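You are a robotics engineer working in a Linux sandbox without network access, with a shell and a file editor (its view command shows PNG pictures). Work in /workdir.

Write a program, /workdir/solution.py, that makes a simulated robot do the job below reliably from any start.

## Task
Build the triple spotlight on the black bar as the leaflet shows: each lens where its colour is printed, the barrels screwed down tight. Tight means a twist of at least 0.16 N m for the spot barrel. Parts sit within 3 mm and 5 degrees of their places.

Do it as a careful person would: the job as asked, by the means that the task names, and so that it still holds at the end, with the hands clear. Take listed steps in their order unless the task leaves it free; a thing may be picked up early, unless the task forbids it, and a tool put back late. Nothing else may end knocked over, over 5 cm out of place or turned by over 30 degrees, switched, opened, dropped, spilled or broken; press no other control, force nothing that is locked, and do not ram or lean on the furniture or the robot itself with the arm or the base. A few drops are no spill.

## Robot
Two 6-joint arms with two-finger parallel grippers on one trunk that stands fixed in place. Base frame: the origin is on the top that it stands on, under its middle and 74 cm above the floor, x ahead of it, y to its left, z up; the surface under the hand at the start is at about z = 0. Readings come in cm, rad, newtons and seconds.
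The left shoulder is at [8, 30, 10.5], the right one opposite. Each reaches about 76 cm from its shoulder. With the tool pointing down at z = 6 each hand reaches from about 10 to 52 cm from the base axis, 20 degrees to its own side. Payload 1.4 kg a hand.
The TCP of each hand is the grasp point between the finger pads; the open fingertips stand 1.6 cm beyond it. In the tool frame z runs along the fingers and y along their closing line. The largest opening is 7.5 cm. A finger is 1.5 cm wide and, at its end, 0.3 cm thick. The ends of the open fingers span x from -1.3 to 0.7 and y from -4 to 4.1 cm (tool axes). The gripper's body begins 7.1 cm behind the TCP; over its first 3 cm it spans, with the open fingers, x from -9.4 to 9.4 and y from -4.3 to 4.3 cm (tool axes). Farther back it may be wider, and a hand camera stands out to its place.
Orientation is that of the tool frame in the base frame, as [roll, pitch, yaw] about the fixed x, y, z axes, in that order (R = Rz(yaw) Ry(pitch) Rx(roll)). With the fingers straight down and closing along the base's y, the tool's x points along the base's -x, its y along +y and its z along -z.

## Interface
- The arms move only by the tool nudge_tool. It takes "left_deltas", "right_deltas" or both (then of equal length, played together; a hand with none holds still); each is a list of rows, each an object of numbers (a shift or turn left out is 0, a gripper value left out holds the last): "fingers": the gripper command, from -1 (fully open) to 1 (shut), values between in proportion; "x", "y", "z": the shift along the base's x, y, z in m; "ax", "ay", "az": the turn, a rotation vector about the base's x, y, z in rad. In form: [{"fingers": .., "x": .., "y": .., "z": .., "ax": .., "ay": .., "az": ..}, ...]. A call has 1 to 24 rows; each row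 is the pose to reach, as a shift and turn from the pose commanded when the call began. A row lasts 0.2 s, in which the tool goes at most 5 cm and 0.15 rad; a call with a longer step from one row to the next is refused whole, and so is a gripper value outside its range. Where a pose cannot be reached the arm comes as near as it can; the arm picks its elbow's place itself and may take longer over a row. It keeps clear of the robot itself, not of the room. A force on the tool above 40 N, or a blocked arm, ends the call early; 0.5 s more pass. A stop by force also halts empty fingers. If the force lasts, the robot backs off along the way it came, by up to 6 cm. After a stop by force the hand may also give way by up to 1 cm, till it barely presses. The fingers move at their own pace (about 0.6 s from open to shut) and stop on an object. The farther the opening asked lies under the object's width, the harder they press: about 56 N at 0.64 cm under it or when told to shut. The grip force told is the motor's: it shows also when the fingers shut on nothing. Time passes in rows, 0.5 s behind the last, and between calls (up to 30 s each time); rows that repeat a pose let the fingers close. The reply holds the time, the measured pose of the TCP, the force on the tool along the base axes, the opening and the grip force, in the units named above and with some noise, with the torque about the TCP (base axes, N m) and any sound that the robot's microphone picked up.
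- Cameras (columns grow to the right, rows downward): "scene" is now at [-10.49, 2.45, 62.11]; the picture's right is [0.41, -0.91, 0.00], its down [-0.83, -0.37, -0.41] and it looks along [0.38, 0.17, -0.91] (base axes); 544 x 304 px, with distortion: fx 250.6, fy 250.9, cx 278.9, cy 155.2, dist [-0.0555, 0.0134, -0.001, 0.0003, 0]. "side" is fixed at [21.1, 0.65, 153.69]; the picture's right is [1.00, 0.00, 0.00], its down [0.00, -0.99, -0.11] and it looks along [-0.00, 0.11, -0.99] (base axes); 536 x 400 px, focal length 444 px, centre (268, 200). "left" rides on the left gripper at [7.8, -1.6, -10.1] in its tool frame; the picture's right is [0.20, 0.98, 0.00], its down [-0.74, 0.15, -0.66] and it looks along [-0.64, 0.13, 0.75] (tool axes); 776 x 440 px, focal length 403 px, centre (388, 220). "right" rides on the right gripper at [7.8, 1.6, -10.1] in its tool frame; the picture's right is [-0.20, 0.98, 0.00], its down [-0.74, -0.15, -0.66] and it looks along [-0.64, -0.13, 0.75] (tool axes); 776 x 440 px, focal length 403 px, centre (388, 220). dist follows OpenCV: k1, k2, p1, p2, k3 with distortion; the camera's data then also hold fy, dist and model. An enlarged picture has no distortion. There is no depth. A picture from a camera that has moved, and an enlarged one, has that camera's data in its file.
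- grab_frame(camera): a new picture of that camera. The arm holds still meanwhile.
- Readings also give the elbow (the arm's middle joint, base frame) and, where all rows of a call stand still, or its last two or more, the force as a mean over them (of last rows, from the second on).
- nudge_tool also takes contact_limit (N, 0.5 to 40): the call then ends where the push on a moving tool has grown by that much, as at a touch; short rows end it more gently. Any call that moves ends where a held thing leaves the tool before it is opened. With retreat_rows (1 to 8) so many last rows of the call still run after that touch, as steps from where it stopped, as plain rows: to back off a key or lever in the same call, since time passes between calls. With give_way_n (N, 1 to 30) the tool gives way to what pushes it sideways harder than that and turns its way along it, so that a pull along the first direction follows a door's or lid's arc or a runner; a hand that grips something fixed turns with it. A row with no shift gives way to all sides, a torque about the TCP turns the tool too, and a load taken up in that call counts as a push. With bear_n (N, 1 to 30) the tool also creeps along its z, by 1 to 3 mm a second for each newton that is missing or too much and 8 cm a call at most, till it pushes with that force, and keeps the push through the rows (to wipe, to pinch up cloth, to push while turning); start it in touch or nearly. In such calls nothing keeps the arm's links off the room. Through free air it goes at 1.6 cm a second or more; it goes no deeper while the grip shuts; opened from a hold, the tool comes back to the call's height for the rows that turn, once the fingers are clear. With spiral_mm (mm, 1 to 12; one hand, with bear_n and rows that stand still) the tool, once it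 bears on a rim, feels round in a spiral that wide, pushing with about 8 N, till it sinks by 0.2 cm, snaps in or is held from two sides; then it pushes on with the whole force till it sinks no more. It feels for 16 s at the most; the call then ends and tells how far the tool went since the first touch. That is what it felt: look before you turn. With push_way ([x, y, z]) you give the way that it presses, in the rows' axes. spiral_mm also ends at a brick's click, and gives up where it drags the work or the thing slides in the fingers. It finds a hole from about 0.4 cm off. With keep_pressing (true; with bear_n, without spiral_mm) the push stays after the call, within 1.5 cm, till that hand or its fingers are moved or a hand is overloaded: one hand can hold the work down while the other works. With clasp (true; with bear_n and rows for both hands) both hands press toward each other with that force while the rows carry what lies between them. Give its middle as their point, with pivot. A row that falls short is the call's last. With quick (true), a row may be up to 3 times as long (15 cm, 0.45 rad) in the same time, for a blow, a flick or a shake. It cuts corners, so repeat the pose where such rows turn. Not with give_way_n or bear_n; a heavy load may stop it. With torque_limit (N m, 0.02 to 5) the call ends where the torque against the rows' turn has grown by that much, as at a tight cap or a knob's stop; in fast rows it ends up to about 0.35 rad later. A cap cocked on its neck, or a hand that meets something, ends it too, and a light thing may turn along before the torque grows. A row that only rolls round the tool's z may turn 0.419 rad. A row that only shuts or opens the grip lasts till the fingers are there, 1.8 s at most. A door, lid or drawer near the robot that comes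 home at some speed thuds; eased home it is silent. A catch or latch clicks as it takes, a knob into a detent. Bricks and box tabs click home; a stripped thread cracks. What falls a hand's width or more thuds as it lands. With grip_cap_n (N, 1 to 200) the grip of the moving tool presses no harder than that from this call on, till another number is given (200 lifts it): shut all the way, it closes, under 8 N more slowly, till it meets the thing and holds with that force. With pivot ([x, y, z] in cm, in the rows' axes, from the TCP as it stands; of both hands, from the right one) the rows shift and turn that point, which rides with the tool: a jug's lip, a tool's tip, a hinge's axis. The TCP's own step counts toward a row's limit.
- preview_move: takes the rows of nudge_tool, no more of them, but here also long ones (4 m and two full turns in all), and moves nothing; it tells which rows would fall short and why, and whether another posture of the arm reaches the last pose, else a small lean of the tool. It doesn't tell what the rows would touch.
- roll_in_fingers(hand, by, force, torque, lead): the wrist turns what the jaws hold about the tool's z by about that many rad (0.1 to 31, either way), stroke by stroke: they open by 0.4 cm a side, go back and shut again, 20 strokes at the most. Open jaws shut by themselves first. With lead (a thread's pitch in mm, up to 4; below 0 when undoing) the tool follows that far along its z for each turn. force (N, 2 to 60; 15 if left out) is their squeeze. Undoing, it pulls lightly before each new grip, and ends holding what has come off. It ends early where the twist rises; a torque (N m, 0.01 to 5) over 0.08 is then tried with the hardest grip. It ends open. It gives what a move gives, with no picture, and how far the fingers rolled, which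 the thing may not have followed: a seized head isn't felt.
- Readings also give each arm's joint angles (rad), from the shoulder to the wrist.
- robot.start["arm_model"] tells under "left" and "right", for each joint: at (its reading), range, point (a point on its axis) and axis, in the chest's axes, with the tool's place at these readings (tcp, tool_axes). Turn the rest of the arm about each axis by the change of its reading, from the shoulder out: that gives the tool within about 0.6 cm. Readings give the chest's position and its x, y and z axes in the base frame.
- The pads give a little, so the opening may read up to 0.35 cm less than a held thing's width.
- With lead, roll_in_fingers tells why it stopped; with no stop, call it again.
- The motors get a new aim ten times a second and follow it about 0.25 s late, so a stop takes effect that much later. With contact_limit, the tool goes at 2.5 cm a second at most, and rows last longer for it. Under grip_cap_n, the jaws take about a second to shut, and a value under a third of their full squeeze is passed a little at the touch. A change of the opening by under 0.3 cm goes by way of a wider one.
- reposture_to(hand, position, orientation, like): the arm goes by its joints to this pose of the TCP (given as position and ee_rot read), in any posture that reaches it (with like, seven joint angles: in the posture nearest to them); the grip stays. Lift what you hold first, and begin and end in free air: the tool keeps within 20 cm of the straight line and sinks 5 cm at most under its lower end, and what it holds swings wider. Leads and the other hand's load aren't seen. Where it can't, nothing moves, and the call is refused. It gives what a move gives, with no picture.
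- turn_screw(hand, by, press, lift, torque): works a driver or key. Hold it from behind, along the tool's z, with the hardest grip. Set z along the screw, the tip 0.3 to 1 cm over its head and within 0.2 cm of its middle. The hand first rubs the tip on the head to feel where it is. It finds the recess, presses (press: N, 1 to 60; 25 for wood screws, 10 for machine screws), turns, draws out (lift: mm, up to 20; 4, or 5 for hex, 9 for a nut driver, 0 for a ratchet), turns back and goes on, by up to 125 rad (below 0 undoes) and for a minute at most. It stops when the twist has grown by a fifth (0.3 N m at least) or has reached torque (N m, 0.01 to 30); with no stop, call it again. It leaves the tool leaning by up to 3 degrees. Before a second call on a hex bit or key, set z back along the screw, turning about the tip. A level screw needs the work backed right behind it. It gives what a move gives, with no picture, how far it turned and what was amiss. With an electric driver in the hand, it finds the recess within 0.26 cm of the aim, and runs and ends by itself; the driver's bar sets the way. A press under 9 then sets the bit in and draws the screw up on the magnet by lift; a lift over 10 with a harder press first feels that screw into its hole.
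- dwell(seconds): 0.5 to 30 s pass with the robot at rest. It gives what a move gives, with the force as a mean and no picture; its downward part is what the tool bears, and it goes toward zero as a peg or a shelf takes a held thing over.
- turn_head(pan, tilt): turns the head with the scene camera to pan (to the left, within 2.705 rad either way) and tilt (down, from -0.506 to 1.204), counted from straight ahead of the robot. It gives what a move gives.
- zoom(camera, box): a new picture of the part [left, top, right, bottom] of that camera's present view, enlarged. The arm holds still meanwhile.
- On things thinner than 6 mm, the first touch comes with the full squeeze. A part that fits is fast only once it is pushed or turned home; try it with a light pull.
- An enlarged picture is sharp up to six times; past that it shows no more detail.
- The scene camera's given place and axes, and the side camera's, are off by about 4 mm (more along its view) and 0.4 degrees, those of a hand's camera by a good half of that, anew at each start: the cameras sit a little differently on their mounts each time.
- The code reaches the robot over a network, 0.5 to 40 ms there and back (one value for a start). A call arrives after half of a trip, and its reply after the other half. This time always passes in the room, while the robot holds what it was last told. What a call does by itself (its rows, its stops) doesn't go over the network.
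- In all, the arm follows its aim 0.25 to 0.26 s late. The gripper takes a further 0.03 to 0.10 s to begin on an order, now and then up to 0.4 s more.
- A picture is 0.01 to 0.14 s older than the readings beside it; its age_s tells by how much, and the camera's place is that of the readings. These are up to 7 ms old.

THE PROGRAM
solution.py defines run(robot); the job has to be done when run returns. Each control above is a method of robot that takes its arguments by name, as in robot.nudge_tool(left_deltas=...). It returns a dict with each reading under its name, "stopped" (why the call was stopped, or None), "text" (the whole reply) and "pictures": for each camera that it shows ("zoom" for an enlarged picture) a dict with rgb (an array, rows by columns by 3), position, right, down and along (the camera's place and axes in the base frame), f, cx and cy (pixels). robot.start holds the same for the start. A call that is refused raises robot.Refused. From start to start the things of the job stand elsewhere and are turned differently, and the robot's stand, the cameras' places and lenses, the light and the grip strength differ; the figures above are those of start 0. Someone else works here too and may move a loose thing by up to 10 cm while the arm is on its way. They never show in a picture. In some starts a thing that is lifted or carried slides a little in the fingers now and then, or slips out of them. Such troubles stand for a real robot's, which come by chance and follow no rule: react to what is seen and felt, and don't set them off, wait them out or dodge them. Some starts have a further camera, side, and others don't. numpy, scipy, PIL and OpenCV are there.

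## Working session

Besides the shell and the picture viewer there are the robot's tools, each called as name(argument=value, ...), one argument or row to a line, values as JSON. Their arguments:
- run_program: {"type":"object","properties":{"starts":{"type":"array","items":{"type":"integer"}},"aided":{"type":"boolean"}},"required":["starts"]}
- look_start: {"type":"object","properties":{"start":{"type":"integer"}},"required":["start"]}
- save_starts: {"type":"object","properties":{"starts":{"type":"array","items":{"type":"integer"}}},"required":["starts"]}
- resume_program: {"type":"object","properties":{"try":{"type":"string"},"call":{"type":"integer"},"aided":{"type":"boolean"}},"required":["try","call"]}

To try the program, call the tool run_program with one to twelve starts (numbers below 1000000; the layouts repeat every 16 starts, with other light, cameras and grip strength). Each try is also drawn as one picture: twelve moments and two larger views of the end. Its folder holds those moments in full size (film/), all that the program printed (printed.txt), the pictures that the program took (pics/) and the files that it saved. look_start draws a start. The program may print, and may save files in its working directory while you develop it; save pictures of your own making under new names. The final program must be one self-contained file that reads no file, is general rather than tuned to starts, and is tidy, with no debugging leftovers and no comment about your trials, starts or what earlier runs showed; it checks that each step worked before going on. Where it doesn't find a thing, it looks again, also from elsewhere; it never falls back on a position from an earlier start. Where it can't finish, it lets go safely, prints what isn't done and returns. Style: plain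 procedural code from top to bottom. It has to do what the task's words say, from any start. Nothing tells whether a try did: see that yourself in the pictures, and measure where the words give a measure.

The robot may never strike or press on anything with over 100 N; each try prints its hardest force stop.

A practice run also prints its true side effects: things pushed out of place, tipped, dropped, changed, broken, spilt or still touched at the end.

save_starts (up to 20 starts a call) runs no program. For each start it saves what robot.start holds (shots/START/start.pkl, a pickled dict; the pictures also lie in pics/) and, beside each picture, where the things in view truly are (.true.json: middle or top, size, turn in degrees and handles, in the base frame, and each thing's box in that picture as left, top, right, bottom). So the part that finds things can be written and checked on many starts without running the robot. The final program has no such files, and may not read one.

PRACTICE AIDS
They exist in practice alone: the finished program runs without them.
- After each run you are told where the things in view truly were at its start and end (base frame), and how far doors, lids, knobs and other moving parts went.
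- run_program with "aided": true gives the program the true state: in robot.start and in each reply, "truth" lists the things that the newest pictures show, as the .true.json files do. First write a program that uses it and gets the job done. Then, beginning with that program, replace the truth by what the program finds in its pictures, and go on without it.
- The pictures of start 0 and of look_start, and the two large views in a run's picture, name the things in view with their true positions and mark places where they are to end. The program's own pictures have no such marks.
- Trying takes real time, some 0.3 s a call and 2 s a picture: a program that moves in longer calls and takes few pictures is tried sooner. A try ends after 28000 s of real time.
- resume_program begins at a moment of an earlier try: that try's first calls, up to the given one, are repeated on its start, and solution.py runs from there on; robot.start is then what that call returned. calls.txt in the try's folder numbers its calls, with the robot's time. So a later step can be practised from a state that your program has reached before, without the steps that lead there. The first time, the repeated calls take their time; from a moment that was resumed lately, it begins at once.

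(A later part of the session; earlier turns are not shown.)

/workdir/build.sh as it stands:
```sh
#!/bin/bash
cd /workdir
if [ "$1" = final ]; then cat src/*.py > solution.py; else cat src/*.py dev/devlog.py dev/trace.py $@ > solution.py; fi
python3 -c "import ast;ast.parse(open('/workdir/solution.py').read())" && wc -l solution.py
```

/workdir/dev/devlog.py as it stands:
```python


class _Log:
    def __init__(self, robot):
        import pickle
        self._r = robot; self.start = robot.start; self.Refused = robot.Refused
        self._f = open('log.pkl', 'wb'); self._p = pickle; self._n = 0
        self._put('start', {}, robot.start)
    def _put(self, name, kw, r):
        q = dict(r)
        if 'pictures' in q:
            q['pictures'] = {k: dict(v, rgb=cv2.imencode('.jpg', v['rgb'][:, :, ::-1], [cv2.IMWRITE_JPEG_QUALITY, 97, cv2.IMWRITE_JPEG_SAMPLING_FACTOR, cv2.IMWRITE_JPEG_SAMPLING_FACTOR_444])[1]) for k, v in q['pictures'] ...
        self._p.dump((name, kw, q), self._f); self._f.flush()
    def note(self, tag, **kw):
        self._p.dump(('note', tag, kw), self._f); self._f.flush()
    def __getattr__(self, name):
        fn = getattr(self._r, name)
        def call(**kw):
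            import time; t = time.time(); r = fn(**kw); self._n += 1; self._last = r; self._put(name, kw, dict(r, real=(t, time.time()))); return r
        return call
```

```bash
cd /workdir; cat src/50_plan.py src/60_map.py
```

```text
# ---------------------------------------------------------------- choosing grasps and ways that are clear

def extent(kind):
    """A part's radius and height."""
    solids = PARTS[kind]["solids"]
    return solids[0][0], 3.6 if kind == "sink" else solids[-1][2]


def open_width(kind):
    return min(7.5, 2 * extent(kind)[0] + 2.2)


def hand_points(width):
    """Points on the camera, the gripper's body and the fingers, in the tool frame."""
    points = list(itertools.product((6.2, 7.8, 9.4), (-3.2, -1.6, 0, 1.6, 3.2), (-8.2, -11.5)))
    for z, back in ((-7.1, -9.4), (-9.5, -9.6), (-12.0, -9.0), (-14.5, -8.5), (-17.0, -8.5)):
        body = itertools.product(np.linspace(back, 1.5, 6), np.linspace(-4.3, 4.3, 5))
        points += [(x, y, z) for x, y in body if z == -7.1 or x in (back, 1.5) or abs(y) == 4.3]
    for side in (-1, 1):
        corners = finger_points(width, side)
        for a, b in ((0, 1), (1, 2), (2, 3), (3, 4), (2, 5), (4, 5), (5, 8), (6, 7), (7, 8)):
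            points += list(np.linspace(corners[a], corners[b], 5))
    return np.array(points)


def robot_columns(working):
    """Standing cylinders (x, y, radius, top) for the head's leaning mast, the arms' bases and the idle arm."""
    columns = [(2.0, 0.0, 5.5, 1.5)] + [(1.5 - 0.25 * z, 0.0, 3.2 + z / 20, z + 4.0) for z in range(0, 40, 4)]
    for hand in HANDS:
        x, y, _ = ARMS[hand]["shoulder"]
        columns.append((x, y, 8.2, 9.6 if hand == working else 45.0))
        columns += [(x - 0.5, y + side * 6.2, 6.1, 6.4) for side in (-1, 1)]
    return columns


def columns_of(world, hand, without=None):
    """The same for all that stands on the table, except for one loose thing or one stack."""
    columns = robot_columns(hand)
    for thing in world["loose"]:
        (x, y, z), (radius, height) = thing["pose"][:3, 3], extent(thing["kind"])
        columns += [] if thing is without else [(x, y, radius, z + height)]
    if world["bar"] is not None:
        columns += [(*carry(world["bar"], (x, 0, 0))[:2], 4.6, BAR_TOP) for x in np.linspace(-13, 13, 9)]
        for x, stack in zip(SEATS, world["stacks"]):
            top = PARTS[stack[-1]]["seat"] + extent(stack[-1])[1] if stack else COLLAR_TOP
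            if stack is not without:
                columns.append((*carry(world["bar"], (x, 0, 0))[:2], 2.8 if "barrel" in stack else 2.4, top))
    return np.array(columns)


def clearances(points, columns):
    sideways = np.hypot(points[:, :1] - columns[:, 0], points[:, 1:2] - columns[:, 1]) - columns[:, 2]
    return np.maximum(sideways, points[:, 2:] - columns[:, 3]).min(1)


def gap_to_upper_arm(hand, joints, points):
    offsets = (carry(read_pose(hand, joints), points) - ARMS[hand]["shoulder"]) @ turn([0, 0, joints[0]]) - [2.0, 0, 0]
    along = np.array([np.sin(joints[1]), 0, np.cos(joints[1])])
    return np.linalg.norm(offsets - np.clip(offsets @ along, 0, 26.4)[:, None] * along, axis=1).min() - 4.4


def overhang(world, points):
    return sample(world["overhang"], (points[None, :, :2] - MAP_LOW)[..., ::-1] + 0.5)[0]


def crowding(world, hand, joints, points, columns):
    """How near the hand comes to things: a cost, and the least gap.

    What stands past the bare table is either as high as a carton or higher and leaning back.
    Nothing is known of the room behind the arms, so the elbow is to stay out of it.
    """
    tool, shoulder = tool_pose(hand, joints), ARMS[hand]["shoulder"]
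    elbow = shoulder + turn([0, 0, joints[0]]) @ [2.0 + 26.4 * np.sin(joints[1]), 0, 26.4 * np.cos(joints[1])]
    forearm = np.linspace(elbow, carry(tool, (-4.4, 0, -24.0)), 7)
    wrist = tool @ about(-WRIST_TO_TCP, turn([0, 0, -joints[5]]) @ turn([-joints[4], 0, 0]))
    gap, points = gap_to_upper_arm(hand, joints, points), np.vstack([carry(tool, points), carry(wrist, WRIST_MOTOR)])
    gap = min(gap, clearances(points, columns).min(), clearances(forearm, columns).min() - 4.0)
    beyond = overhang(world, points) + 2.0
    cost = 0.1 * max(0.0, beyond.max()) + 0.5 * max(0.0, (beyond - 0.4 * points[:, 2]).max())
    cost += 1.5 * np.clip(np.minimum(beyond - 0.5, 2 * (11.0 - points[:, 2])).max(), 0, 4)
    cost += 0.5 * max(0.0, shoulder[0] - elbow[0] - 3.0)
    return cost + 1.5 * max(0.0, 1.6 - gap) ** 2, gap


def strain(world, hand, tools, points, columns):
    """What speaks against working at these poses: little room for the joints or around the hand, and mishaps."""
    costs = []
    for tool in tools:
        joints = joints_for(hand, tool)
        if joint_room(joints) < 0.04:
            return np.inf
        cost, gap = crowding(world, hand, joints, points, columns)
        if gap < -1.2:
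            return np.inf
        cost += 10 * max(0.0, 0.3 - gap) + 12 * max(0.0, 0.16 - joint_room(joints))
        costs.append(cost + 2 * max(0.0, 1.0 - joints[2]) + 0.1 * abs(joints[5]))
    return max(costs) + sum(2.5 * np.exp(-2 * ((tools[0] - mishap)[:3, :3] ** 2).sum())
                            for mishap in ARMS[hand]["mishaps"] if np.linalg.norm((tools[0] - mishap)[:2, 3]) < 10)


def grasp_pose(kind, position, heading, tilt):
    """The tool's pose with the pads' ends on the part's axis and their lowest corner at the part's grip height."""
    rotation = pointing(heading, tilt)
    across = np.clip(0.05 + 0.6 * tilt, -0.2, 0.3)
    corner = FINGER_INNER[0 if tilt > 0 else 1, 0]
    point = position + UP * (PARTS[kind]["tip"] + (corner - across) * np.sin(tilt))
    return pose(point - rotation @ [across, 0, 1.48], rotation)


def grasp_costs(world, hand, kind, position, without, rise):
    """The strain of each tilt and heading at a place and so far above it."""
    points, columns = hand_points(open_width(kind)), columns_of(world, hand, without)
    columns = columns[np.linalg.norm(columns[:, :2] - position[:2], axis=1) < 26]
    columns = np.vstack([columns, robot_columns(hand)[:1]])
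    costs = np.full((len(TILTS), len(HEADINGS)), np.inf)
    for (i, tilt), (j, heading) in itertools.product(enumerate(TILTS), enumerate(HEADINGS)):
        tool = grasp_pose(kind, position, heading, tilt)
        costs[i, j] = strain(world, hand, (tool, raised(tool, rise)), points, columns) + abs(tilt)
    return costs


def seat_position(world, kind, seat):
    return carry(world["bar"], (SEATS[seat], 0, PARTS[kind]["seat"]))


def seat_costs(world, hand, kind, seat):
    """The same at a seat. Looking along the bar, the camera would see little of it past a barrel."""
    position, rise = seat_position(world, kind, seat), PARTS[kind]["depth"] + 1.2
    blindness = (0.6 if kind == "barrel" else 0.25) * np.cos(HEADINGS - yaw_of(world["bar"])) ** 2
    return grasp_costs(world, hand, kind, position, world["stacks"][seat], rise) + 8 * TILTS[:, None] ** 2 + blindness


def cheapest(start, end, steps=None):
    """The best grasp for a move: its cost, tilt and the headings at both ends, so many steps apart if given."""
    steps = range(len(HEADINGS)) if steps is None else steps
    costs = np.array([start + np.roll(end, -step, axis=1) for step in steps])
    k, i, j = np.unravel_index(costs.argmin(), costs.shape)
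    return dict(cost=costs[k, i, j], tilt=TILTS[i], heading=HEADINGS[j], end_heading=HEADINGS[1] * (j + steps[k]))


def free_spots(world, hands, count=4):
    """Bare places on the table that lie well for these hands."""
    places = level_grid((6, -60), (50, 60), 2.0, 0.0).reshape(-1, 3)
    room = np.minimum(clearances(places, columns_of(world, None)), -overhang(world, places) - 2)
    costs = np.maximum(0, 7.5 - room) ** 2 + np.where(room < 4, np.inf, 0)
    for hand in hands:
        costs += 0.15 * np.maximum(0, np.abs(reach_of(hand, places) - 28) - 8) ** 2
    spots = []
    for index in np.argsort(costs):
        if len(spots) < count and costs[index] < np.inf and all(np.linalg.norm(places[index] - s) > 7 for s in spots):
            spots.append(places[index])
    return spots


def direct_move(world, thing, start, end):
    steps = None
    if thing["kind"] in KEYED:
        step = int(round((yaw_of(world["bar"]) - yaw_of(thing["pose"])) / HEADINGS[1]))
        steps = (step, step + len(HEADINGS) // 2)
    return cheapest(start, end, steps)


def choose_move(world, things):
    """The next move of one of these things, if any: to a seat, or first to a spot from which it is easier to fit."""
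    kind = things[0]["kind"]
    seats = [seat for seat, stack in enumerate(world["stacks"]) if kind not in stack]
    at_seat = {(hand, seat): seat_costs(world, hand, kind, seat) for hand in HANDS for seat in seats}
    moves, at_spot = [], []
    for thing, hand in itertools.product(things, HANDS):
        start = grasp_costs(world, hand, kind, thing["pose"][:3, 3], thing, 2.5)
        for seat in [seat for seat in seats if thing["colour"] in (None, world["colours"][seat])]:
            move = dict(direct_move(world, thing, start, at_seat[hand, seat]),
                        thing=thing, hand=hand, seat=seat, spot=None)
            move["cost"] += 0.0 if len(world["stacks"][seat]) == ORDER.index(kind) else np.inf
            moves.append(move)
            if move["cost"] < 3 or start.min() == np.inf:
                continue
            at_spot = at_spot or [(spot, {side: grasp_costs(world, side, kind, spot, None, 2.5) for side in HANDS})
                                  for spot in free_spots(world, HANDS) + free_spots(world, [hand], count=1)]
            for spot, costs in at_spot:
                onward = min(cheapest(costs[side], at_seat[side, seat])["cost"] for side in HANDS)
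                relay = cheapest(start, costs[hand])
                moves.append({**move, **relay, "spot": spot, "cost": relay["cost"] + onward + 2 + 3 * thing["relays"]})

    def best(thing, seat):
        fitting = [move for move in moves if move["thing"] is thing and move["seat"] == seat]
        return min(fitting, key=lambda move: move["cost"], default=dict(cost=np.inf))

    count = min(len(things), len(seats))
    plans = [[best(thing, seat) for thing, seat in zip(some, order)]
             for some in itertools.combinations(things, count) for order in itertools.permutations(seats, count)]
    plan = min(plans, key=lambda plan: sum(min(move["cost"], 1e3) for move in plan))
    move = min(plan, key=lambda move: move["cost"])
    return move if move["cost"] < np.inf else None


def cruising_height(hand):
    """The TCP's height at which the hand and its load pass over everything."""
    held = ARMS[hand]["held"]
    return 14.5 + (PARTS[held["kind"]]["tip"] if held else 0)


def aloft(hand, tool, height):
    """Joints for a pose raised to at least this height. Near the arm's base, the gripper's body keeps its distance."""
    for _ in range(3):
        tool = raised(tool, max(0.0, height - tool[2, 3]))
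        joints = nearest_joints(hand, tool, carry(tool, (0, 0, -8 if reach_of(hand, tool[:3, 3]) < 24 else 0)))
        tool = tool_pose(hand, joints)
    return joints


def climb(hand, tool):
    """The way from a pose up to cruising height."""
    top = max(tool[2, 3], cruising_height(hand))
    return [aloft(hand, tool, height) for height in np.linspace(tool[2, 3], top, int((top - tool[2, 3]) / 1.5) + 2)]


def swing_over(hand, start, end, radius, roll):
    """A way between two postures at cruising height. The arm is drawn in to swing, and the hand may be rolled."""
    stops, path = [start], []
    for tool in (tool_pose(hand, start), tool_pose(hand, end)):
        inward = turn([0, 0, bearing(hand, tool[:3, 3])]) @ [min(0.0, radius - reach_of(hand, tool[:3, 3])), 0, 0]
        joints = aloft(hand, pose(inward) @ tool, cruising_height(hand))
        stops.append(joints if roll is None else np.r_[joints[:4], 0.0, roll])
    for first, last in zip(stops, stops[1:] + [end]):
        length = np.linalg.norm((tool_pose(hand, last) - tool_pose(hand, first))[:3, 3])
        for joints in np.linspace(first, last, int(max(length / 3.2, np.abs(last - first).max() / 0.11)) + 2)[1:]:
            path.append(aloft(hand, tool_pose(hand, joints), cruising_height(hand)))
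    return path


def travel(robot, world, hand, tool):
    """Rises, swings over on the clearest way and comes down to the pose."""
    up = climb(hand, tool_now(hand))
    expect_error(hand, tool[:3, 3])
    down, ways = climb(hand, tool)[::-1], []
    points, columns = hand_points(7.5), columns_of(world, hand)
    for radius, roll in itertools.product((99, 44, 38, 32, 26, 20, 15), (None, -1.5, 1.5)):
        with contextlib.suppress(Setback):
            ways.append(swing_over(hand, up[-1], down[0], radius, roll))

    def trouble(way):
        return sum(crowding(world, hand, joints, points, columns)[0] ** 2 + (0.02 if joint_room(joints) > 0.02 else 5)
                   for joints in way)

    if not ways:
        raise Setback("there is no way for the %s arm" % hand)
    ARMS[hand]["goal"] = tool
    follow(robot, hand, up[1:] + min(ways, key=trouble) + down[1:])


def around_shoulder(hand, swing, radius, turned=0.0):
    """A pose at a safe height; the swing and the hand's turn count outward."""
    side = np.sign(ARMS[hand]["shoulder"][1])
    position = ARMS[hand]["shoulder"] * [1, 1, 0] + turn([0, 0, side * swing]) @ [radius, 0, 0]
    return pose(position + UP * max(17.0, cruising_height(hand)), pointing(side * (swing + turned)))


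def resting_pose(hand):
    return around_shoulder(hand, 1.05, 19.0)


def is_parked(hand):
    return np.abs(ARMS[hand]["read"] - aloft(hand, resting_pose(hand), 0.0)).max() < 0.15


def park(robot, world, hand):
    if not is_parked(hand):
        travel(robot, world, hand, resting_pose(hand))


def make_way(robot, world, hand):
    park(robot, world, HANDS[1 - HANDS.index(hand)])
# ---------------------------------------------------------------- mapping the table

def alone(kind):
    return [(kind, np.eye(4))]


def assembly(world):
    """The bar and all that is fitted to it, as a rigid group."""
    return alone("bar") + [(kind, pose((SEATS[seat], 0, PARTS[kind]["seat"])))
                           for seat, stack in enumerate(world["stacks"]) for kind in stack]


def loads(hands):
    """The kinds and poses of the parts that these hands hold."""
    return [(ARMS[hand]["held"]["kind"], tool_now(hand) @ ARMS[hand]["held"]["pose"])
            for hand in hands if ARMS[hand]["held"]]


def sweep(robot, pans, dips):
    """Enlarged pictures from the head, side by side and one below the other."""
    lens, views = robot.start["pictures"]["scene"], []
    for pan in pans:
        robot.turn_head(pan=pan, tilt=1.01)
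        for dip in dips:
            middle = np.array([lens["cx"], lens["cy"] + lens["f"] * np.tan(dip)])
            views.append(enlarged(robot, "scene", middle, 0.22 * lens["f"]))
    return views


def head_view(robot, point, radius):
    """A picture from the head that shows so many cm around the point."""
    robot.turn_head(pan=float(np.arctan2(point[1], point[0] + 10)), tilt=1.01)
    whole = as_view(robot.grab_frame(camera="scene")["pictures"]["scene"])
    return enlarged(robot, "scene", project(whole, point), radius * pixels_per_cm(whole, point))


def read_colours(world, view, bar):
    warmth = printed_warmth(view, bar)
    if world["colours"] is None and warmth.max() > 0.4 and warmth.min() < -0.25 and abs(np.median(warmth)) < 0.2:
        world["colours"] = [("blue", "white", "amber")[rank] for rank in np.argsort(np.argsort(warmth))]


def find_bar(robot, world, guesses):
    """Brings the bar's pose up to date from the head; gives the picture and the pose that the bar has in it."""
    group = assembly(world)
    for bar in guesses:
        if world["bar"] is not None:
            bar = bar @ upright((0, 0, 0), np.pi * np.round(wrapped(yaw_of(world["bar"]) - yaw_of(bar)) / np.pi))
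        view = head_view(robot, carry(bar, (0, 0, 3)), 14)
        bar, merit = locate(view, group, bar, carry(bar, (0, 0, 3)), (1.0, 0.01, 0.04))
        if merit > CONFIRMED:
            world["bar"] = upright(bar[:3, 3] * [1, 1, 0], yaw_of(bar))
            return view, bar
    raise Setback("the bar was not found")


def loose_parts(world, view):
    """The parts in a picture that stand on the bare table, and are neither on the bar nor in a hand."""
    placed = [(kind, world["bar"] @ local) for kind, local in assembly(world)] + loads(HANDS)
    solids = [solid for kind, member in placed for solid in solids_of(kind, member)]
    things = []
    for thing in spot_parts(view):
        top = carry(thing["pose"], [(0, 0, PARTS[thing["kind"]]["face"][1])])
        if overhang(world, top)[0] < 1.5 and not hidden(top, view["pose"][:3, 3], solids, 0.0)[0]:
            things.append(dict(thing, pose=search_yaw(view, thing["kind"], thing["pose"]), relays=0))
    return things


def parts_near(world, view, place, radius):
    """The loose parts round a place that a hand's picture shows beyond doubt."""
    things = [thing for thing in loose_parts(world, view) if np.linalg.norm(thing["pose"][:2, 3] - place[:2]) < radius]
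    return [thing for thing in things if fit_part(view, thing["kind"], thing["pose"], ABOVE, np.pi / 2)[1] > CERTAIN]


def label(thing):
    return thing["kind"], thing["colour"]


def label_at(world, seat, kind):
    return kind, world["colours"][seat] if kind == "lens" else None


def shortfall(world):
    """For each sort of part, how many more are still to be fitted than are known to be on the table or in a hand."""
    counts = Counter(label_at(world, seat, kind)
                     for seat, stack in enumerate(world["stacks"]) for kind in ORDER[len(stack):])
    counts.subtract(map(label, world["loose"] + [arm["held"] for arm in ARMS.values() if arm["held"]]))
    return counts


def missing(world):
    return +shortfall(world)


def add_unknown(world, things):
    """Adds those things to the map that are not in it yet."""
    for thing in things:
        if all(distance(thing, known) > (5.5 if label(known) == label(thing) else 3.5) for known in world["loose"]):
            world["loose"].append(thing)


def strike_off_strays(world, view, bar):
    """Corrects the record of a seat whose uppermost part has come off."""
    for seat, stack in enumerate(world["stacks"]):
        if stack and not shows_on_seat(view, bar, seat, stack[-1], 0.25):
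            left_over = shortfall(world)[label_at(world, seat, stack[-1])] < 0
            if left_over or len(stack) > 1 and shows_on_seat(view, bar, seat, stack[-2], 0.0):
                stack.pop()
                world["turned"][seat], world["tight"][seat] = 0.0, False


def find_on_seats(world, view, bar):
    """A missing part may have been dropped onto its seat. A barrel stays there; others are to be fitted anew."""
    for seat, stack in enumerate(world["stacks"]):
        for kind, colour in [label_at(world, seat, kind) for kind in ORDER[len(stack):][:1]]:
            if (kind, colour) in missing(world) and shows_on_seat(view, bar, seat, kind, 0.75):
                placed = upright(seat_position(world, kind, seat), yaw_of(bar))
                if kind == "barrel":
                    stack.append(kind)
                else:
                    world["loose"].append(dict(kind=kind, colour=colour, pose=placed, relays=0))


def vantage(robot, world, hand, tool):
    """A pose beside the given one from which the camera sees most of the bar past the fingers and their load."""
    held, view = ARMS[hand]["held"], as_view(robot.start["pictures"][hand])
    points, columns, options = hand_points(7.5), columns_of(world, hand), []
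    for back, side in itertools.product((0, 2.5, 5), (0, -5, 5)):
        option = pose(tool[:3, :3] @ (back, side, 0) * [1, 1, 0]) @ tool
        view.update(pose=option @ ARMS[hand]["mount"], tool=option, width=ARMS[hand]["width"])
        load = [(held["kind"], option @ held["pose"])] if held else []
        edges = visible_edges(view, assembly(world), world["bar"], load)
        seen = in_frame(view, project(view, edges[:, :3]), 50).sum()
        options.append((min(strain(world, hand, [option], points, columns), 9) - 2 * np.log(seen + 1), option))
    return min(options, key=lambda option: option[0])[1]


def look_for_colours(robot, world):
    for hand, turned in itertools.product(HANDS, (-np.pi / 2, np.pi / 2)):
        tool = pose(carry(world["bar"], (0, 0, 18)), pointing(yaw_of(world["bar"]) + turned))
        if world["colours"] is None and joint_room(joints_for(hand, raised(tool, -8))) > 0.1:
            make_way(robot, world, hand)
            travel(robot, world, hand, vantage(robot, world, hand, tool))
            view = hand_view(robot, hand)
            if sight_bar(world, hand, view, 1, FAR, assembly(world)):
                read_colours(world, view, world["bar"])
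    if world["colours"] is None:
        raise Setback("the colours on the bar could not be read")


def survey(robot, world):
    """Maps the table from the head. A part that does not show is taken from the last map, or sought by hand."""
    views = sweep(robot, np.linspace(-1.2, 1.2, 5) + 0.2 * np.sin(2.0 * world["setbacks"]), (-0.29, 0.0, 0.29))
    world["overhang"] = overhang_map(world["first views"] + views)
    bar_view, bar = find_bar(robot, world, [bar for bar in (spot_bar(views), world["bar"]) if bar is not None])
    earlier = world["loose"] or distinct([thing for view in world["first views"] for thing in loose_parts(world, view)])
    world["loose"] = distinct([thing for view in views for thing in loose_parts(world, view)])
    read_colours(world, bar_view, bar)
    look_for_colours(robot, world)
    strike_off_strays(world, bar_view, bar)
    for thing in earlier:
        if label(thing) in missing(world):
            add_unknown(world, [thing])
    find_on_seats(world, bar_view, bar)
    for lookout, hand in itertools.product(LOOKOUTS, HANDS):
        if missing(world) and not ARMS[hand]["held"]:
            make_way(robot, world, hand)
            travel(robot, world, hand, around_shoulder(hand, *lookout))
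            add_unknown(world, parts_near(world, hand_view(robot, hand), tool_now(hand)[:3, 3], 35))
```

```bash
cd /workdir; cat src/70_handle.py src/80_run.py
```

```text
# ---------------------------------------------------------------- picking up and setting down

def sight_part(robot, hand, thing, doubt):
    """Brings a standing part's pose up to date from a close picture; tells whether the part is there."""
    radius, height = extent(thing["kind"])
    view = hand_view(robot, hand, carry(thing["pose"], (0, 0, 0.6 * height)), radius + 0.25 * height + 2.2 * doubt[0])
    placed, merit = fit_part(view, thing["kind"], thing["pose"], doubt, np.pi / 2)
    if merit > CONFIRMED:
        thing["pose"] = level(hand, view, placed, thing["pose"])
    return merit > CONFIRMED


def forget(world, thing):
    world["loose"] = [other for other in world["loose"] if other is not thing]


def on_bar(thing):
    return thing["pose"][2, 3] > 1.0


def whereabouts(world, view, thing):
    """Where a part may be: at the nearest of its sort in the picture that is no other known one, or as mapped."""
    rivals = [known for known in world["loose"] if label(known) == label(thing) and known is not thing]
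    found = [other for other in loose_parts(world, view) if label(other) == label(thing) and not on_bar(thing)
             and all(distance(other, rival) > min(distance(other, thing), 5.5) for rival in rivals)]
    found = sorted(found, key=lambda other: distance(other, thing))[:1]
    return [other["pose"] for other in found + [thing] if distance(other, thing) < 14]


def grasp_of(move):
    return grasp_pose(move["thing"]["kind"], move["thing"]["pose"][:3, 3], move["heading"], move["tilt"])


def overlook(world, move):
    """A pose well above the grasp that shows the part: the farther back the better, if there is room."""
    hand, thing = move["hand"], move["thing"]
    points, columns, options = hand_points(open_width(thing["kind"])), columns_of(world, hand), []
    for back, height in ((2.5, 9.0), (0.0, 9.0), (0.0, 6.5)):
        with contextlib.suppress(Setback):
            joints = nearest_joints(hand, grasp_of(move) @ pose((back, 0, -height)), pivot=thing["pose"][:3, 3])
            options.append((crowding(world, hand, joints, points, columns)[0] + 0.4 * len(options), joints))
    if not options:
        raise Setback("there is no room above a %s" % thing["kind"])
    return tool_pose(hand, min(options, key=lambda option: option[0])[1])


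def approach(robot, world, move):
    """Takes the hand over the part and looks; tells whether the move still suits what it sees."""
    hand, thing = move["hand"], move["thing"]
    planned, thing["mapped"] = dict(thing), thing["pose"]
    make_way(robot, world, hand)
    ARMS[hand]["fingers"] = 1 - open_width(thing["kind"]) / 3.75
    travel(robot, world, hand, overlook(world, move))
    view, found = hand_view(robot, hand), False
    for guess in whereabouts(world, view, thing):
        if not found:
            thing["pose"] = guess
            found = sight_part(robot, hand, thing, FAR)
    around = parts_near(world, aim_view(view, hand), thing["pose"][:3, 3], 16)
    if not found or any(distance(other, thing) < 2 and label(other) != label(thing) for other in around):
        forget(world, thing)
        raise Setback("a %s is no longer where it was" % thing["kind"])
    count = len(world["loose"])
    add_unknown(world, around)
    turned = wrapped(yaw_of(thing["pose"]) - yaw_of(planned["pose"]), np.pi) if thing["kind"] in KEYED else 0.0
    return distance(thing, planned) < 2.5 and abs(turned) < 0.15 and len(world["loose"]) == count


def grip(robot, hand, kind, force=FIRM_GRIP):
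    """Shuts the fingers; tells whether they hold something as wide as that kind of part."""
    set_opening(robot, hand, 0.0, grip_cap_n=force)
    return -0.5 < ARMS[hand]["width"] - 2 * extent(kind)[0] < 0.3


def keep_in_sight(robot, hand, thing, doubt):
    if not (sight_part(robot, hand, thing, doubt) or sight_part(robot, hand, thing, FAR)):
        raise Setback("a %s was lost from sight" % thing["kind"])


def close_in(robot, move):
    """Brings the open fingers down round the part; tells whether they have got to the grasp."""
    hand = move["hand"]
    for _ in range(4):
        settle(robot, hand, raised(grasp_of(move), 0.3))
        keep_in_sight(robot, hand, move["thing"], BESIDE)
        miss = (tool_now(hand) - grasp_of(move))[:3, 3]
        if np.linalg.norm(miss[:2]) < 0.2 and -0.1 < miss[2] < 0.7:
            break
    for _ in range(2):
        if miss[2] > 0.1 and np.linalg.norm(miss[:2]) < 0.6:
            sink_by(robot, hand, miss[2])
            miss = (tool_now(hand) - grasp_of(move))[:3, 3]
    return np.linalg.norm(miss[:2]) < 0.6 and abs(miss[2]) < 0.28


def pick_up(robot, world, move):
    hand, thing = move["hand"], move["thing"]
    arm, kind = ARMS[hand], thing["kind"]
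    settle(robot, hand, raised(grasp_of(move), extent(kind)[1] - PARTS[kind]["tip"] + 0.5))
    keep_in_sight(robot, hand, thing, ABOVE)
    if not any(close_in(robot, move) for _ in range(3)):
        raise Setback("the fingers do not get to a %s" % kind)
    if not grip(robot, hand, kind):
        raise Setback("the fingers missed a %s" % kind)
    forget(world, thing)
    arm["held"] = dict(thing, pose=inverse(tool_now(hand)) @ thing["pose"], width=arm["width"],
                       end_yaw=yaw_of(thing["pose"]) + move["end_heading"] - move["heading"])
    lift(robot, hand, 2.5)


def way_out(world, hand, kind, place):
    """The heading that leads from a place straight away from the arm's base, and the roomiest slide near to it."""
    x, y, _, _ = min(robot_columns(hand), key=lambda column: np.linalg.norm(place[:2] - column[:2]) - column[2])
    heading = np.arctan2(place[1] - y, place[0] - x)
    points, columns = hand_points(open_width(kind)), columns_of(world, hand)

    def room(slide):
        tool = grasp_pose(kind, place + slide + 3.0 * UP, heading, TILTS.min())
        return crowding(world, hand, nearest_joints(hand, tool), points, columns)[1]

    return heading, max([turn([0, 0, heading + aside]) @ [7.5, 0, 0] for aside in (-0.35, 0.0, 0.35)], key=room)


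def draw_out(robot, world, things):
    """Pinches a part that stands too near an arm's base for a proper grasp, and slides it away from there."""
    thing, hand = min(itertools.product(things, HANDS), key=lambda pair: reach_of(pair[1], pair[0]["pose"][:3, 3]))
    arm, kind, place = ARMS[hand], thing["kind"], thing.get("mapped", thing["pose"])[:3, 3]
    if reach_of(hand, place) > 16:
        raise Setback("no %s can be taken to the bar" % kind)
    (heading, slide), low = way_out(world, hand, kind, place), -0.3 * PARTS[kind]["tip"]

    def beside(gap, height):
        return grasp_pose(kind, thing["pose"][:3, 3] + turn([0, 0, heading]) @ [gap, 0, height], heading, TILTS.min())

    make_way(robot, world, hand)
    arm["fingers"] = 1 - open_width(kind) / 3.75
    travel(robot, world, hand, beside(4.0, 4.0))
    for gap, height, doubt in ((4.0, 3.0, FAR), (3.5, 0.8, ABOVE), (3.5, low + 0.1, BESIDE)):
        settle(robot, hand, beside(gap, height))
        keep_in_sight(robot, hand, thing, doubt)
    way_back = arm["command"]
    glide(robot, hand, beside(0.3, low), 0.5)
    keep_in_sight(robot, hand, thing, BESIDE)
    pinch = tool_now(hand)
    if np.linalg.norm((pinch - beside(0.0, low))[:3, 3]) < 1.1:
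        set_opening(robot, hand, 0.0, grip_cap_n=LIGHT_GRIP)
    send(robot, hand, [way_back] * 3)
    if not 1.0 < arm["width"] / extent(kind)[0] < 2.2:
        raise Setback("the fingers missed a %s" % kind)
    glide(robot, hand, pose(slide + 0.2 * UP) @ pinch, 0.5)
    set_opening(robot, hand, open_width(kind))
    thing["pose"] = pose(slide) @ thing["pose"]
    keep_in_sight(robot, hand, thing, FAR)


def let_go(robot, hand):
    """Opens the fingers without any load on them; gives the part with its pose."""
    arm = ARMS[hand]
    held, arm["held"] = arm["held"], None
    relax(robot, hand)
    thing = dict(held, pose=tool_now(hand) @ held["pose"])
    set_opening(robot, hand, open_width(held["kind"]))
    return thing


def set_down(robot, world, hand, spot):
    held = ARMS[hand]["held"]
    tool = upright(spot, held["end_yaw"]) @ inverse(held["pose"])
    make_way(robot, world, hand)
    travel(robot, world, hand, raised(tool, 9.0))
    add_unknown(world, parts_near(world, hand_view(robot, hand), spot, 10))
    if clearances(spot[None], columns_of(world, hand))[0] < 3.5:
        raise Setback("the spot chosen for a %s is taken" % held["kind"])
    settle(robot, hand, raised(tool, 2.4))
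    aim = tool_now(hand)[2, 3]
    while tool_now(hand)[2, 3] < aim + 0.6 and aim > tool[2, 3] - 3.0:
        aim -= 0.5
        sink_by(robot, hand, 0.5)
    if tool_now(hand)[2, 3] > tool[2, 3] + 1.9:
        raise Setback("a %s does not get down to the table" % held["kind"])
    thing = let_go(robot, hand)
    world["loose"].append(dict(thing, pose=upright(thing["pose"][:3, 3] * [1, 1, 0], yaw_of(thing["pose"])),
                               relays=thing["relays"] + 1))
    lift(robot, hand, extent(held["kind"])[1] + 1.0)


# ---------------------------------------------------------------- fitting a part

def sight_bar(world, hand, view, seat, doubt, group, blockers=()):
    """Corrects the arm's readings by the bar in a picture of one seat; tells whether the picture shows it."""
    centre = carry(world["bar"], (SEATS[seat], 0, 4.0))
    bar, merit = locate(view, group, world["bar"], centre, doubt, blockers)
    if merit < CERTAIN and doubt != NEAR:
        guesses = [world["bar"], bar] if doubt == FAR else [world["bar"]]
        bar, merit = best_of((bar, merit), *[locate(view, group, guess, centre, NEAR, blockers) for guess in guesses])
    if merit > CONFIRMED:
        level(hand, view, bar, world["bar"], fixed=True)
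    return merit > CONFIRMED


def find_near(view, kind, expected, doubt):
    """A part's pose and its merit; where it is not clearly as expected, it may have slid."""
    fit = fit_part(view, kind, expected, doubt)
    return fit if fit[1] > CERTAIN else best_of(fit, fit_part(view, kind, expected, SLID, 0.3))


def sight_held(hand, view):
    """Brings the held part's pose in the hand up to date."""
    held = ARMS[hand]["held"]
    placed, merit = find_near(view, held["kind"], view["tool"] @ held["pose"], HELD)
    if merit < CONFIRMED:
        raise Setback("a %s does not show in the fingers" % held["kind"])
    held["pose"] = inverse(view["tool"]) @ placed
    return placed


def seat_pose(world, kind, seat, yaw):
    """The pose of a fitted part, as near to the yaw as its key allows."""
    place = world["bar"] @ pose((SEATS[seat], 0, PARTS[kind]["seat"]))
    yaw = wrapped(yaw - yaw_of(place))
    return place @ upright((0, 0, 0), np.round(yaw / np.pi) * np.pi if kind in KEYED else yaw)


def fitting_pose(world, hand, seat, height):
    """The tool's pose with the held part so high over its seat."""
    held = ARMS[hand]["held"]
    return raised(seat_pose(world, held["kind"], seat, held["end_yaw"]), height) @ inverse(held["pose"])


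def measure(robot, world, hand, seat, doubt=CLOSE):
    """Looks at the held part and the bar; gives the part's pose as seen from its seat."""
    held = ARMS[hand]["held"]
    kind = held["kind"]
    middle = carry(tool_now(hand) @ held["pose"], (0, 0, extent(kind)[1] / 2 - 0.8))
    for doubt in (doubt, FAR):
        view = hand_view(robot, hand, middle, 4.5 if doubt == CLOSE and kind != "barrel" else 100.0)
        if sight_bar(world, hand, view, seat, doubt, assembly(world), [(kind, sight_held(hand, view))]):
            return inverse(seat_pose(world, kind, seat, held["end_yaw"])) @ tool_now(hand) @ held["pose"]
    raise Setback("the bar is no longer where it was")


def line_up(robot, world, hand, seat, height, within):
    """Brings the held part to hang so high over its seat; gives its pose as seen from there."""
    for _ in range(4):
        settle(robot, hand, fitting_pose(world, hand, seat, height))
        offset = measure(robot, world, hand, seat)
        if np.linalg.norm(offset[:2, 3]) < within and lean_of(offset) < 0.04 and abs(yaw_of(offset)) < 0.035:
            break
    return offset


def slide_in(robot, world, hand, seat, rim, bottom=0.0):
    """Lets the held part down between these heights over its seat, feeling for the way in if it stands on the rim."""
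    arm = ARMS[hand]
    for _ in range(3):
        offset = line_up(robot, world, hand, seat, rim + 0.3, 0.07)
        sink_by(robot, hand, offset[2, 3] - rim + 0.65)
        offset = measure(robot, world, hand, seat)
        for _ in range(2):
            if bottom + 0.1 < offset[2, 3] < rim - 0.25:
                sink_by(robot, hand, offset[2, 3] - bottom + 0.4)
                offset = measure(robot, world, hand, seat)
        if offset[2, 3] > bottom + 0.18 and lean_of(offset) < 0.1:
            relax(robot, hand)
            send(robot, hand, [arm["command"]] * 4, bear_n=8, spiral_mm=3, push_way=[0, 0, -1])
            arm["command"] = nearest_joints(hand, raised(tool_now(hand), -0.8))
            offset = measure(robot, world, hand, seat)
        down = offset[2, 3] < bottom + max(0.3, (rim - bottom) / 2.5)
        if down and np.linalg.norm(offset[:2, 3]) < 0.35 and lean_of(offset) < 0.1:
            return
        relax(robot, hand)
        lift(robot, hand, rim + 1.0 - offset[2, 3])
    raise Setback("a %s would not go into its seat" % arm["held"]["kind"])


def slip_over(robot, world, hand, seat):
    """Lowers the held barrel over the stack, stage by stage, until it rests on the thread."""
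    depth = PARTS["barrel"]["depth"]
    offset = line_up(robot, world, hand, seat, depth + 0.5, 0.12)
    sink_by(robot, hand, offset[2, 3] - depth + 1.0)
    if measure(robot, world, hand, seat)[2, 3] > depth - 0.4:
        raise Setback("a barrel would not go over its lens")
    glide(robot, hand, fitting_pose(world, hand, seat, 3.5), 0.5)
    measure(robot, world, hand, seat)
    slide_in(robot, world, hand, seat, COLLAR_TOP - BAR_TOP + 0.1, THREAD_START)


def inspect(robot, world, hand, seat, thing):
    """Looks at a part that has been let go on a seat. If it does not sit there, it counts as loose again."""
    kind, stack, below = thing["kind"], world["stacks"][seat], assembly(world)
    stack.append(kind)
    view = hand_view(robot, hand, thing["pose"][:3, 3], 5.5)
    placed, merit = find_near(view, kind, thing["pose"], LET_GO)
    in_view = inverse(view["pose"]) @ placed
    if merit < CONFIRMED or not sight_bar(world, hand, view, seat, CLOSE, below, [(kind, placed)]):
        raise Setback("a %s does not show on the bar" % kind)
    placed = view["pose"] @ in_view
    offset = inverse(seat_pose(world, kind, seat, thing["end_yaw"])) @ placed
    height, aside = offset[2, 3], np.linalg.norm(offset[:2, 3])
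    if not -0.7 < height < max(0.36, 0.6 * PARTS[kind]["depth"]) or aside > 0.45 or lean_of(offset) > 0.13:
        print("A %s does not sit as it should and is taken again." % kind)
        del stack[len(stack) - (2 if height < -0.7 else 1):]
        world["loose"].append(dict(thing, pose=upright(placed[:3, 3], yaw_of(placed))))


def mount(robot, world, hand, seat):
    """Fits the held part, lets go and checks that it sits."""
    kind = ARMS[hand]["held"]["kind"]
    depth = PARTS[kind]["depth"]
    over = fitting_pose(world, hand, seat, depth + 3.5)
    travel(robot, world, hand, vantage(robot, world, hand, over) if kind == "barrel" else over)
    measure(robot, world, hand, seat, FAR)
    settle(robot, hand, fitting_pose(world, hand, seat, depth + 1.2))
    measure(robot, world, hand, seat, NEAR)
    if kind == "barrel":
        slip_over(robot, world, hand, seat)
        let_go(robot, hand)
        world["stacks"][seat].append(kind)
    else:
        slide_in(robot, world, hand, seat, depth)
        inspect(robot, world, hand, seat, let_go(robot, hand))
    lift(robot, hand, 1.5)


# ---------------------------------------------------------------- screwing a barrel down

def plan_strokes(world, seat):
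    """The hand and the tilt with which the barrel is turned best, and the headings along a stroke."""
    options = []
    for hand in HANDS:
        costs = grasp_costs(world, hand, "barrel", seat_position(world, "barrel", seat), world["stacks"][seat], 2.0)
        costs += 8 * TILTS[:, None] ** 2
        for steps in range(3, 25, 3):
            worst = np.max([np.roll(costs, step, axis=1) for step in range(steps + 1)], axis=0)
            i, j = np.unravel_index(worst.argmin(), worst.shape)
            options.append((worst[i, j] + 15 / steps, hand, TILTS[i], HEADINGS[j], steps))
    cost, hand, tilt, first, steps = min(options)
    if cost == np.inf:
        raise Setback("a barrel is out of reach")
    return hand, tilt, first - 0.95 * HEADINGS[1] * np.arange(steps + 1)


def stroke(robot, hand, grasps, snug):
    """Grips the barrel, turns it along these poses while pressing it down lightly, lets go and turns back.

    A snug barrel is gripped firmly and turned step by step until it is tight. Returns the greatest twist read.
    """
    if not grip(robot, hand, "barrel", FIRM_GRIP if snug else LIGHT_GRIP):
        raise Setback("the fingers missed a barrel")
    path = [nearest_joints(hand, raised(tool, -0.5)) for tool in grasps]
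    twist, passed = 0.0, 1
    while passed < (min(len(path), 8) if snug else len(path)) and twist < TIGHT_TWIST:
        piece = np.linspace(path[passed - 1], path[passed], 3)[1:] if snug else path[1:]
        for part in np.array_split(piece, 2):
            if twist < TIGHT_TWIST:
                follow(robot, hand, part, free=False)
                twist = max(twist, ARMS[hand]["twist"])
        passed = passed + 1 if snug else len(path)
    relax(robot, hand)
    set_opening(robot, hand, 7.5)
    follow(robot, hand, [nearest_joints(hand, tool) for tool in grasps[passed - 2::-1]])
    return twist


def screw_down(robot, world, seat):
    hand, tilt, headings = plan_strokes(world, seat)
    barrel = dict(kind="barrel", pose=upright(seat_position(world, "barrel", seat) + 0.25 * UP))

    def grasps():
        return [grasp_pose("barrel", barrel["pose"][:3, 3], heading, tilt) for heading in headings]

    make_way(robot, world, hand)
    ARMS[hand]["fingers"] = -1.0
    travel(robot, world, hand, raised(grasps()[0], 5.0))
    keep_in_sight(robot, hand, barrel, FAR)
    twist, span = 0.0, headings[0] - headings[-1]
    for _ in range(int(45 / span)):
        for _ in range(3):
            if np.linalg.norm((tool_now(hand) - grasps()[0])[:3, 3]) > 0.35:
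                settle(robot, hand, grasps()[0])
                keep_in_sight(robot, hand, barrel, NEAR)
        snug = twist > SNUG_TWIST
        twist = stroke(robot, hand, grasps(), snug)
        world["turned"][seat] += 0.0 if snug else span
        keep_in_sight(robot, hand, barrel, NEAR)
        world["tight"][seat] = snug and twist >= TIGHT_TWIST and world["turned"][seat] > LEAST_TURN
        if snug and twist >= TIGHT_TWIST:
            break
    if not world["tight"][seat]:
        raise Setback("a barrel is not down and tight")


# ---------------------------------------------------------------- the job

def check_cameras(robot):
    """Finds how each hand's camera sits, once, with the hand held over the open table."""
    for hand in [hand for hand in HANDS if not ARMS[hand]["checked"]]:
        ARMS[hand]["checked"] = True
        for swing in (0.0, 0.35, 0.7):
            glide(robot, hand, around_shoulder(hand, swing, 22.0), 3.0)
            if calibrate_mount(robot, hand):
                break


def progress(world):
    return sum(map(len, world["stacks"])) + sum(world["tight"])


def next_step(robot, world):
    """Tightens a barrel that is on its thread, takes off what lies askew on the bar, or fits the next part."""
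    for seat, stack in enumerate(world["stacks"]):
        if "barrel" in stack and not world["tight"][seat]:
            return screw_down(robot, world, seat)
    for _ in range(4):
        kind = ORDER[min(map(len, world["stacks"]))]
        askew = [thing for thing in world["loose"] if on_bar(thing)]
        things = askew[:1] or [thing for thing in world["loose"] if thing["kind"] == kind]
        if not things:
            raise Setback("no %s is to be seen" % kind)
        move = choose_move(world, things)
        if move is None:
            return draw_out(robot, world, things)
        if approach(robot, world, move):
            break
    pick_up(robot, world, move)
    if move["spot"] is None:
        mount(robot, world, move["hand"], move["seat"])
    else:
        set_down(robot, world, move["hand"], move["spot"])


def withdraw(robot, world):
    """Takes both hands up and out of the way, the empty ones open."""
    for hand in HANDS:
        arm = ARMS[hand]
        relax(robot, hand)
        if not arm["held"] and arm["width"] < 6.0:
            set_opening(robot, hand, min(7.5, max(6.2, arm["width"] + 2.0)))
        follow(robot, hand, climb(hand, tool_now(hand)))
    for hand in HANDS:
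        park(robot, world, hand)


def empty_hands(robot, world):
    """Sets whatever a hand still holds down on the bare table."""
    for hand in HANDS:
        held = ARMS[hand]["held"]
        if held:
            points, columns, options = hand_points(open_width(held["kind"])), columns_of(world, hand), []
            for spot, yaw in itertools.product(free_spots(world, [hand]), HEADINGS):
                tool = upright(spot, yaw) @ inverse(held["pose"])
                options.append((strain(world, hand, (tool, raised(tool, 2.5)), points, columns), yaw, spot))
            cost, held["end_yaw"], spot = min(options, key=lambda option: option[0], default=(np.inf, 0.0, None))
            if cost == np.inf:
                raise Setback("there is no room to set a %s down" % held["kind"])
            set_down(robot, world, hand, spot)


def take_stock(world, setback):
    """Notes where a step failed, and drops the last correction of the arms' readings, which may be to blame."""
    print("Looking again, as %s." % setback)
    world["setbacks"] += 1
    for hand, arm in ARMS.items():
        if not is_parked(hand):
            arm["mishaps"].append(arm["goal"])
            arm["errors"].pop(square_under(hand), None)


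def report(world):
    undone = ["%s at seat %d" % (kind, seat + 1)
              for kind in ORDER for seat, stack in enumerate(world["stacks"]) if kind not in stack]
    undone += ["tightening at seat %d" % (seat + 1) for seat, tight in enumerate(world["tight"]) if not tight]
    print("Not done: " + ", ".join(undone) if undone else "The spotlight is built and its barrels are tight.")


def run(robot):
    set_up_arms(robot)
    world = dict(loose=[], bar=None, colours=None, stacks=[[], [], []], turned=[0.0] * 3, tight=[False] * 3,
                 overhang=np.full((1, 1), -10, np.float32), setbacks=0)
    world["first views"] = sweep(robot, (1.15, -1.15), (-0.29, 0.0))
    mapped, best, steps = False, 0, 0
    while not all(world["tight"]) and world["setbacks"] < 7 and steps < 90:
        try:
            steps += 1
            if not mapped:
                check_cameras(robot)
                withdraw(robot, world)
                survey(robot, world)
                empty_hands(robot, world)
                mapped = True
            next_step(robot, world)
            if all(world["tight"]):
                withdraw(robot, world)
                strike_off_strays(world, *find_bar(robot, world, [world["bar"]]))
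            if progress(world) > best:
                best, world["setbacks"] = progress(world), 0
        except (Setback, robot.Refused) as setback:
            take_stock(world, setback)
            mapped = False
    try:
        withdraw(robot, world)
        empty_hands(robot, world)
        withdraw(robot, world)
    except (Setback, robot.Refused) as setback:
        print("The hands could not be cleared, as %s." % setback)
    report(world)
```

```bash
cd /workdir; ./build.sh final; grep -n -i -E "truth|open\(|pickle|imwrite|trace|debug|TODO|start [0-9]" solution.py; awk 'length>120' solution.py | wc -l; cp solution.py dev/solution_final_a.py; md5sum solution.py
```

```text
1883 solution.py
0
05956b2f4e70108f84e00f04efa663dd  solution.py
```

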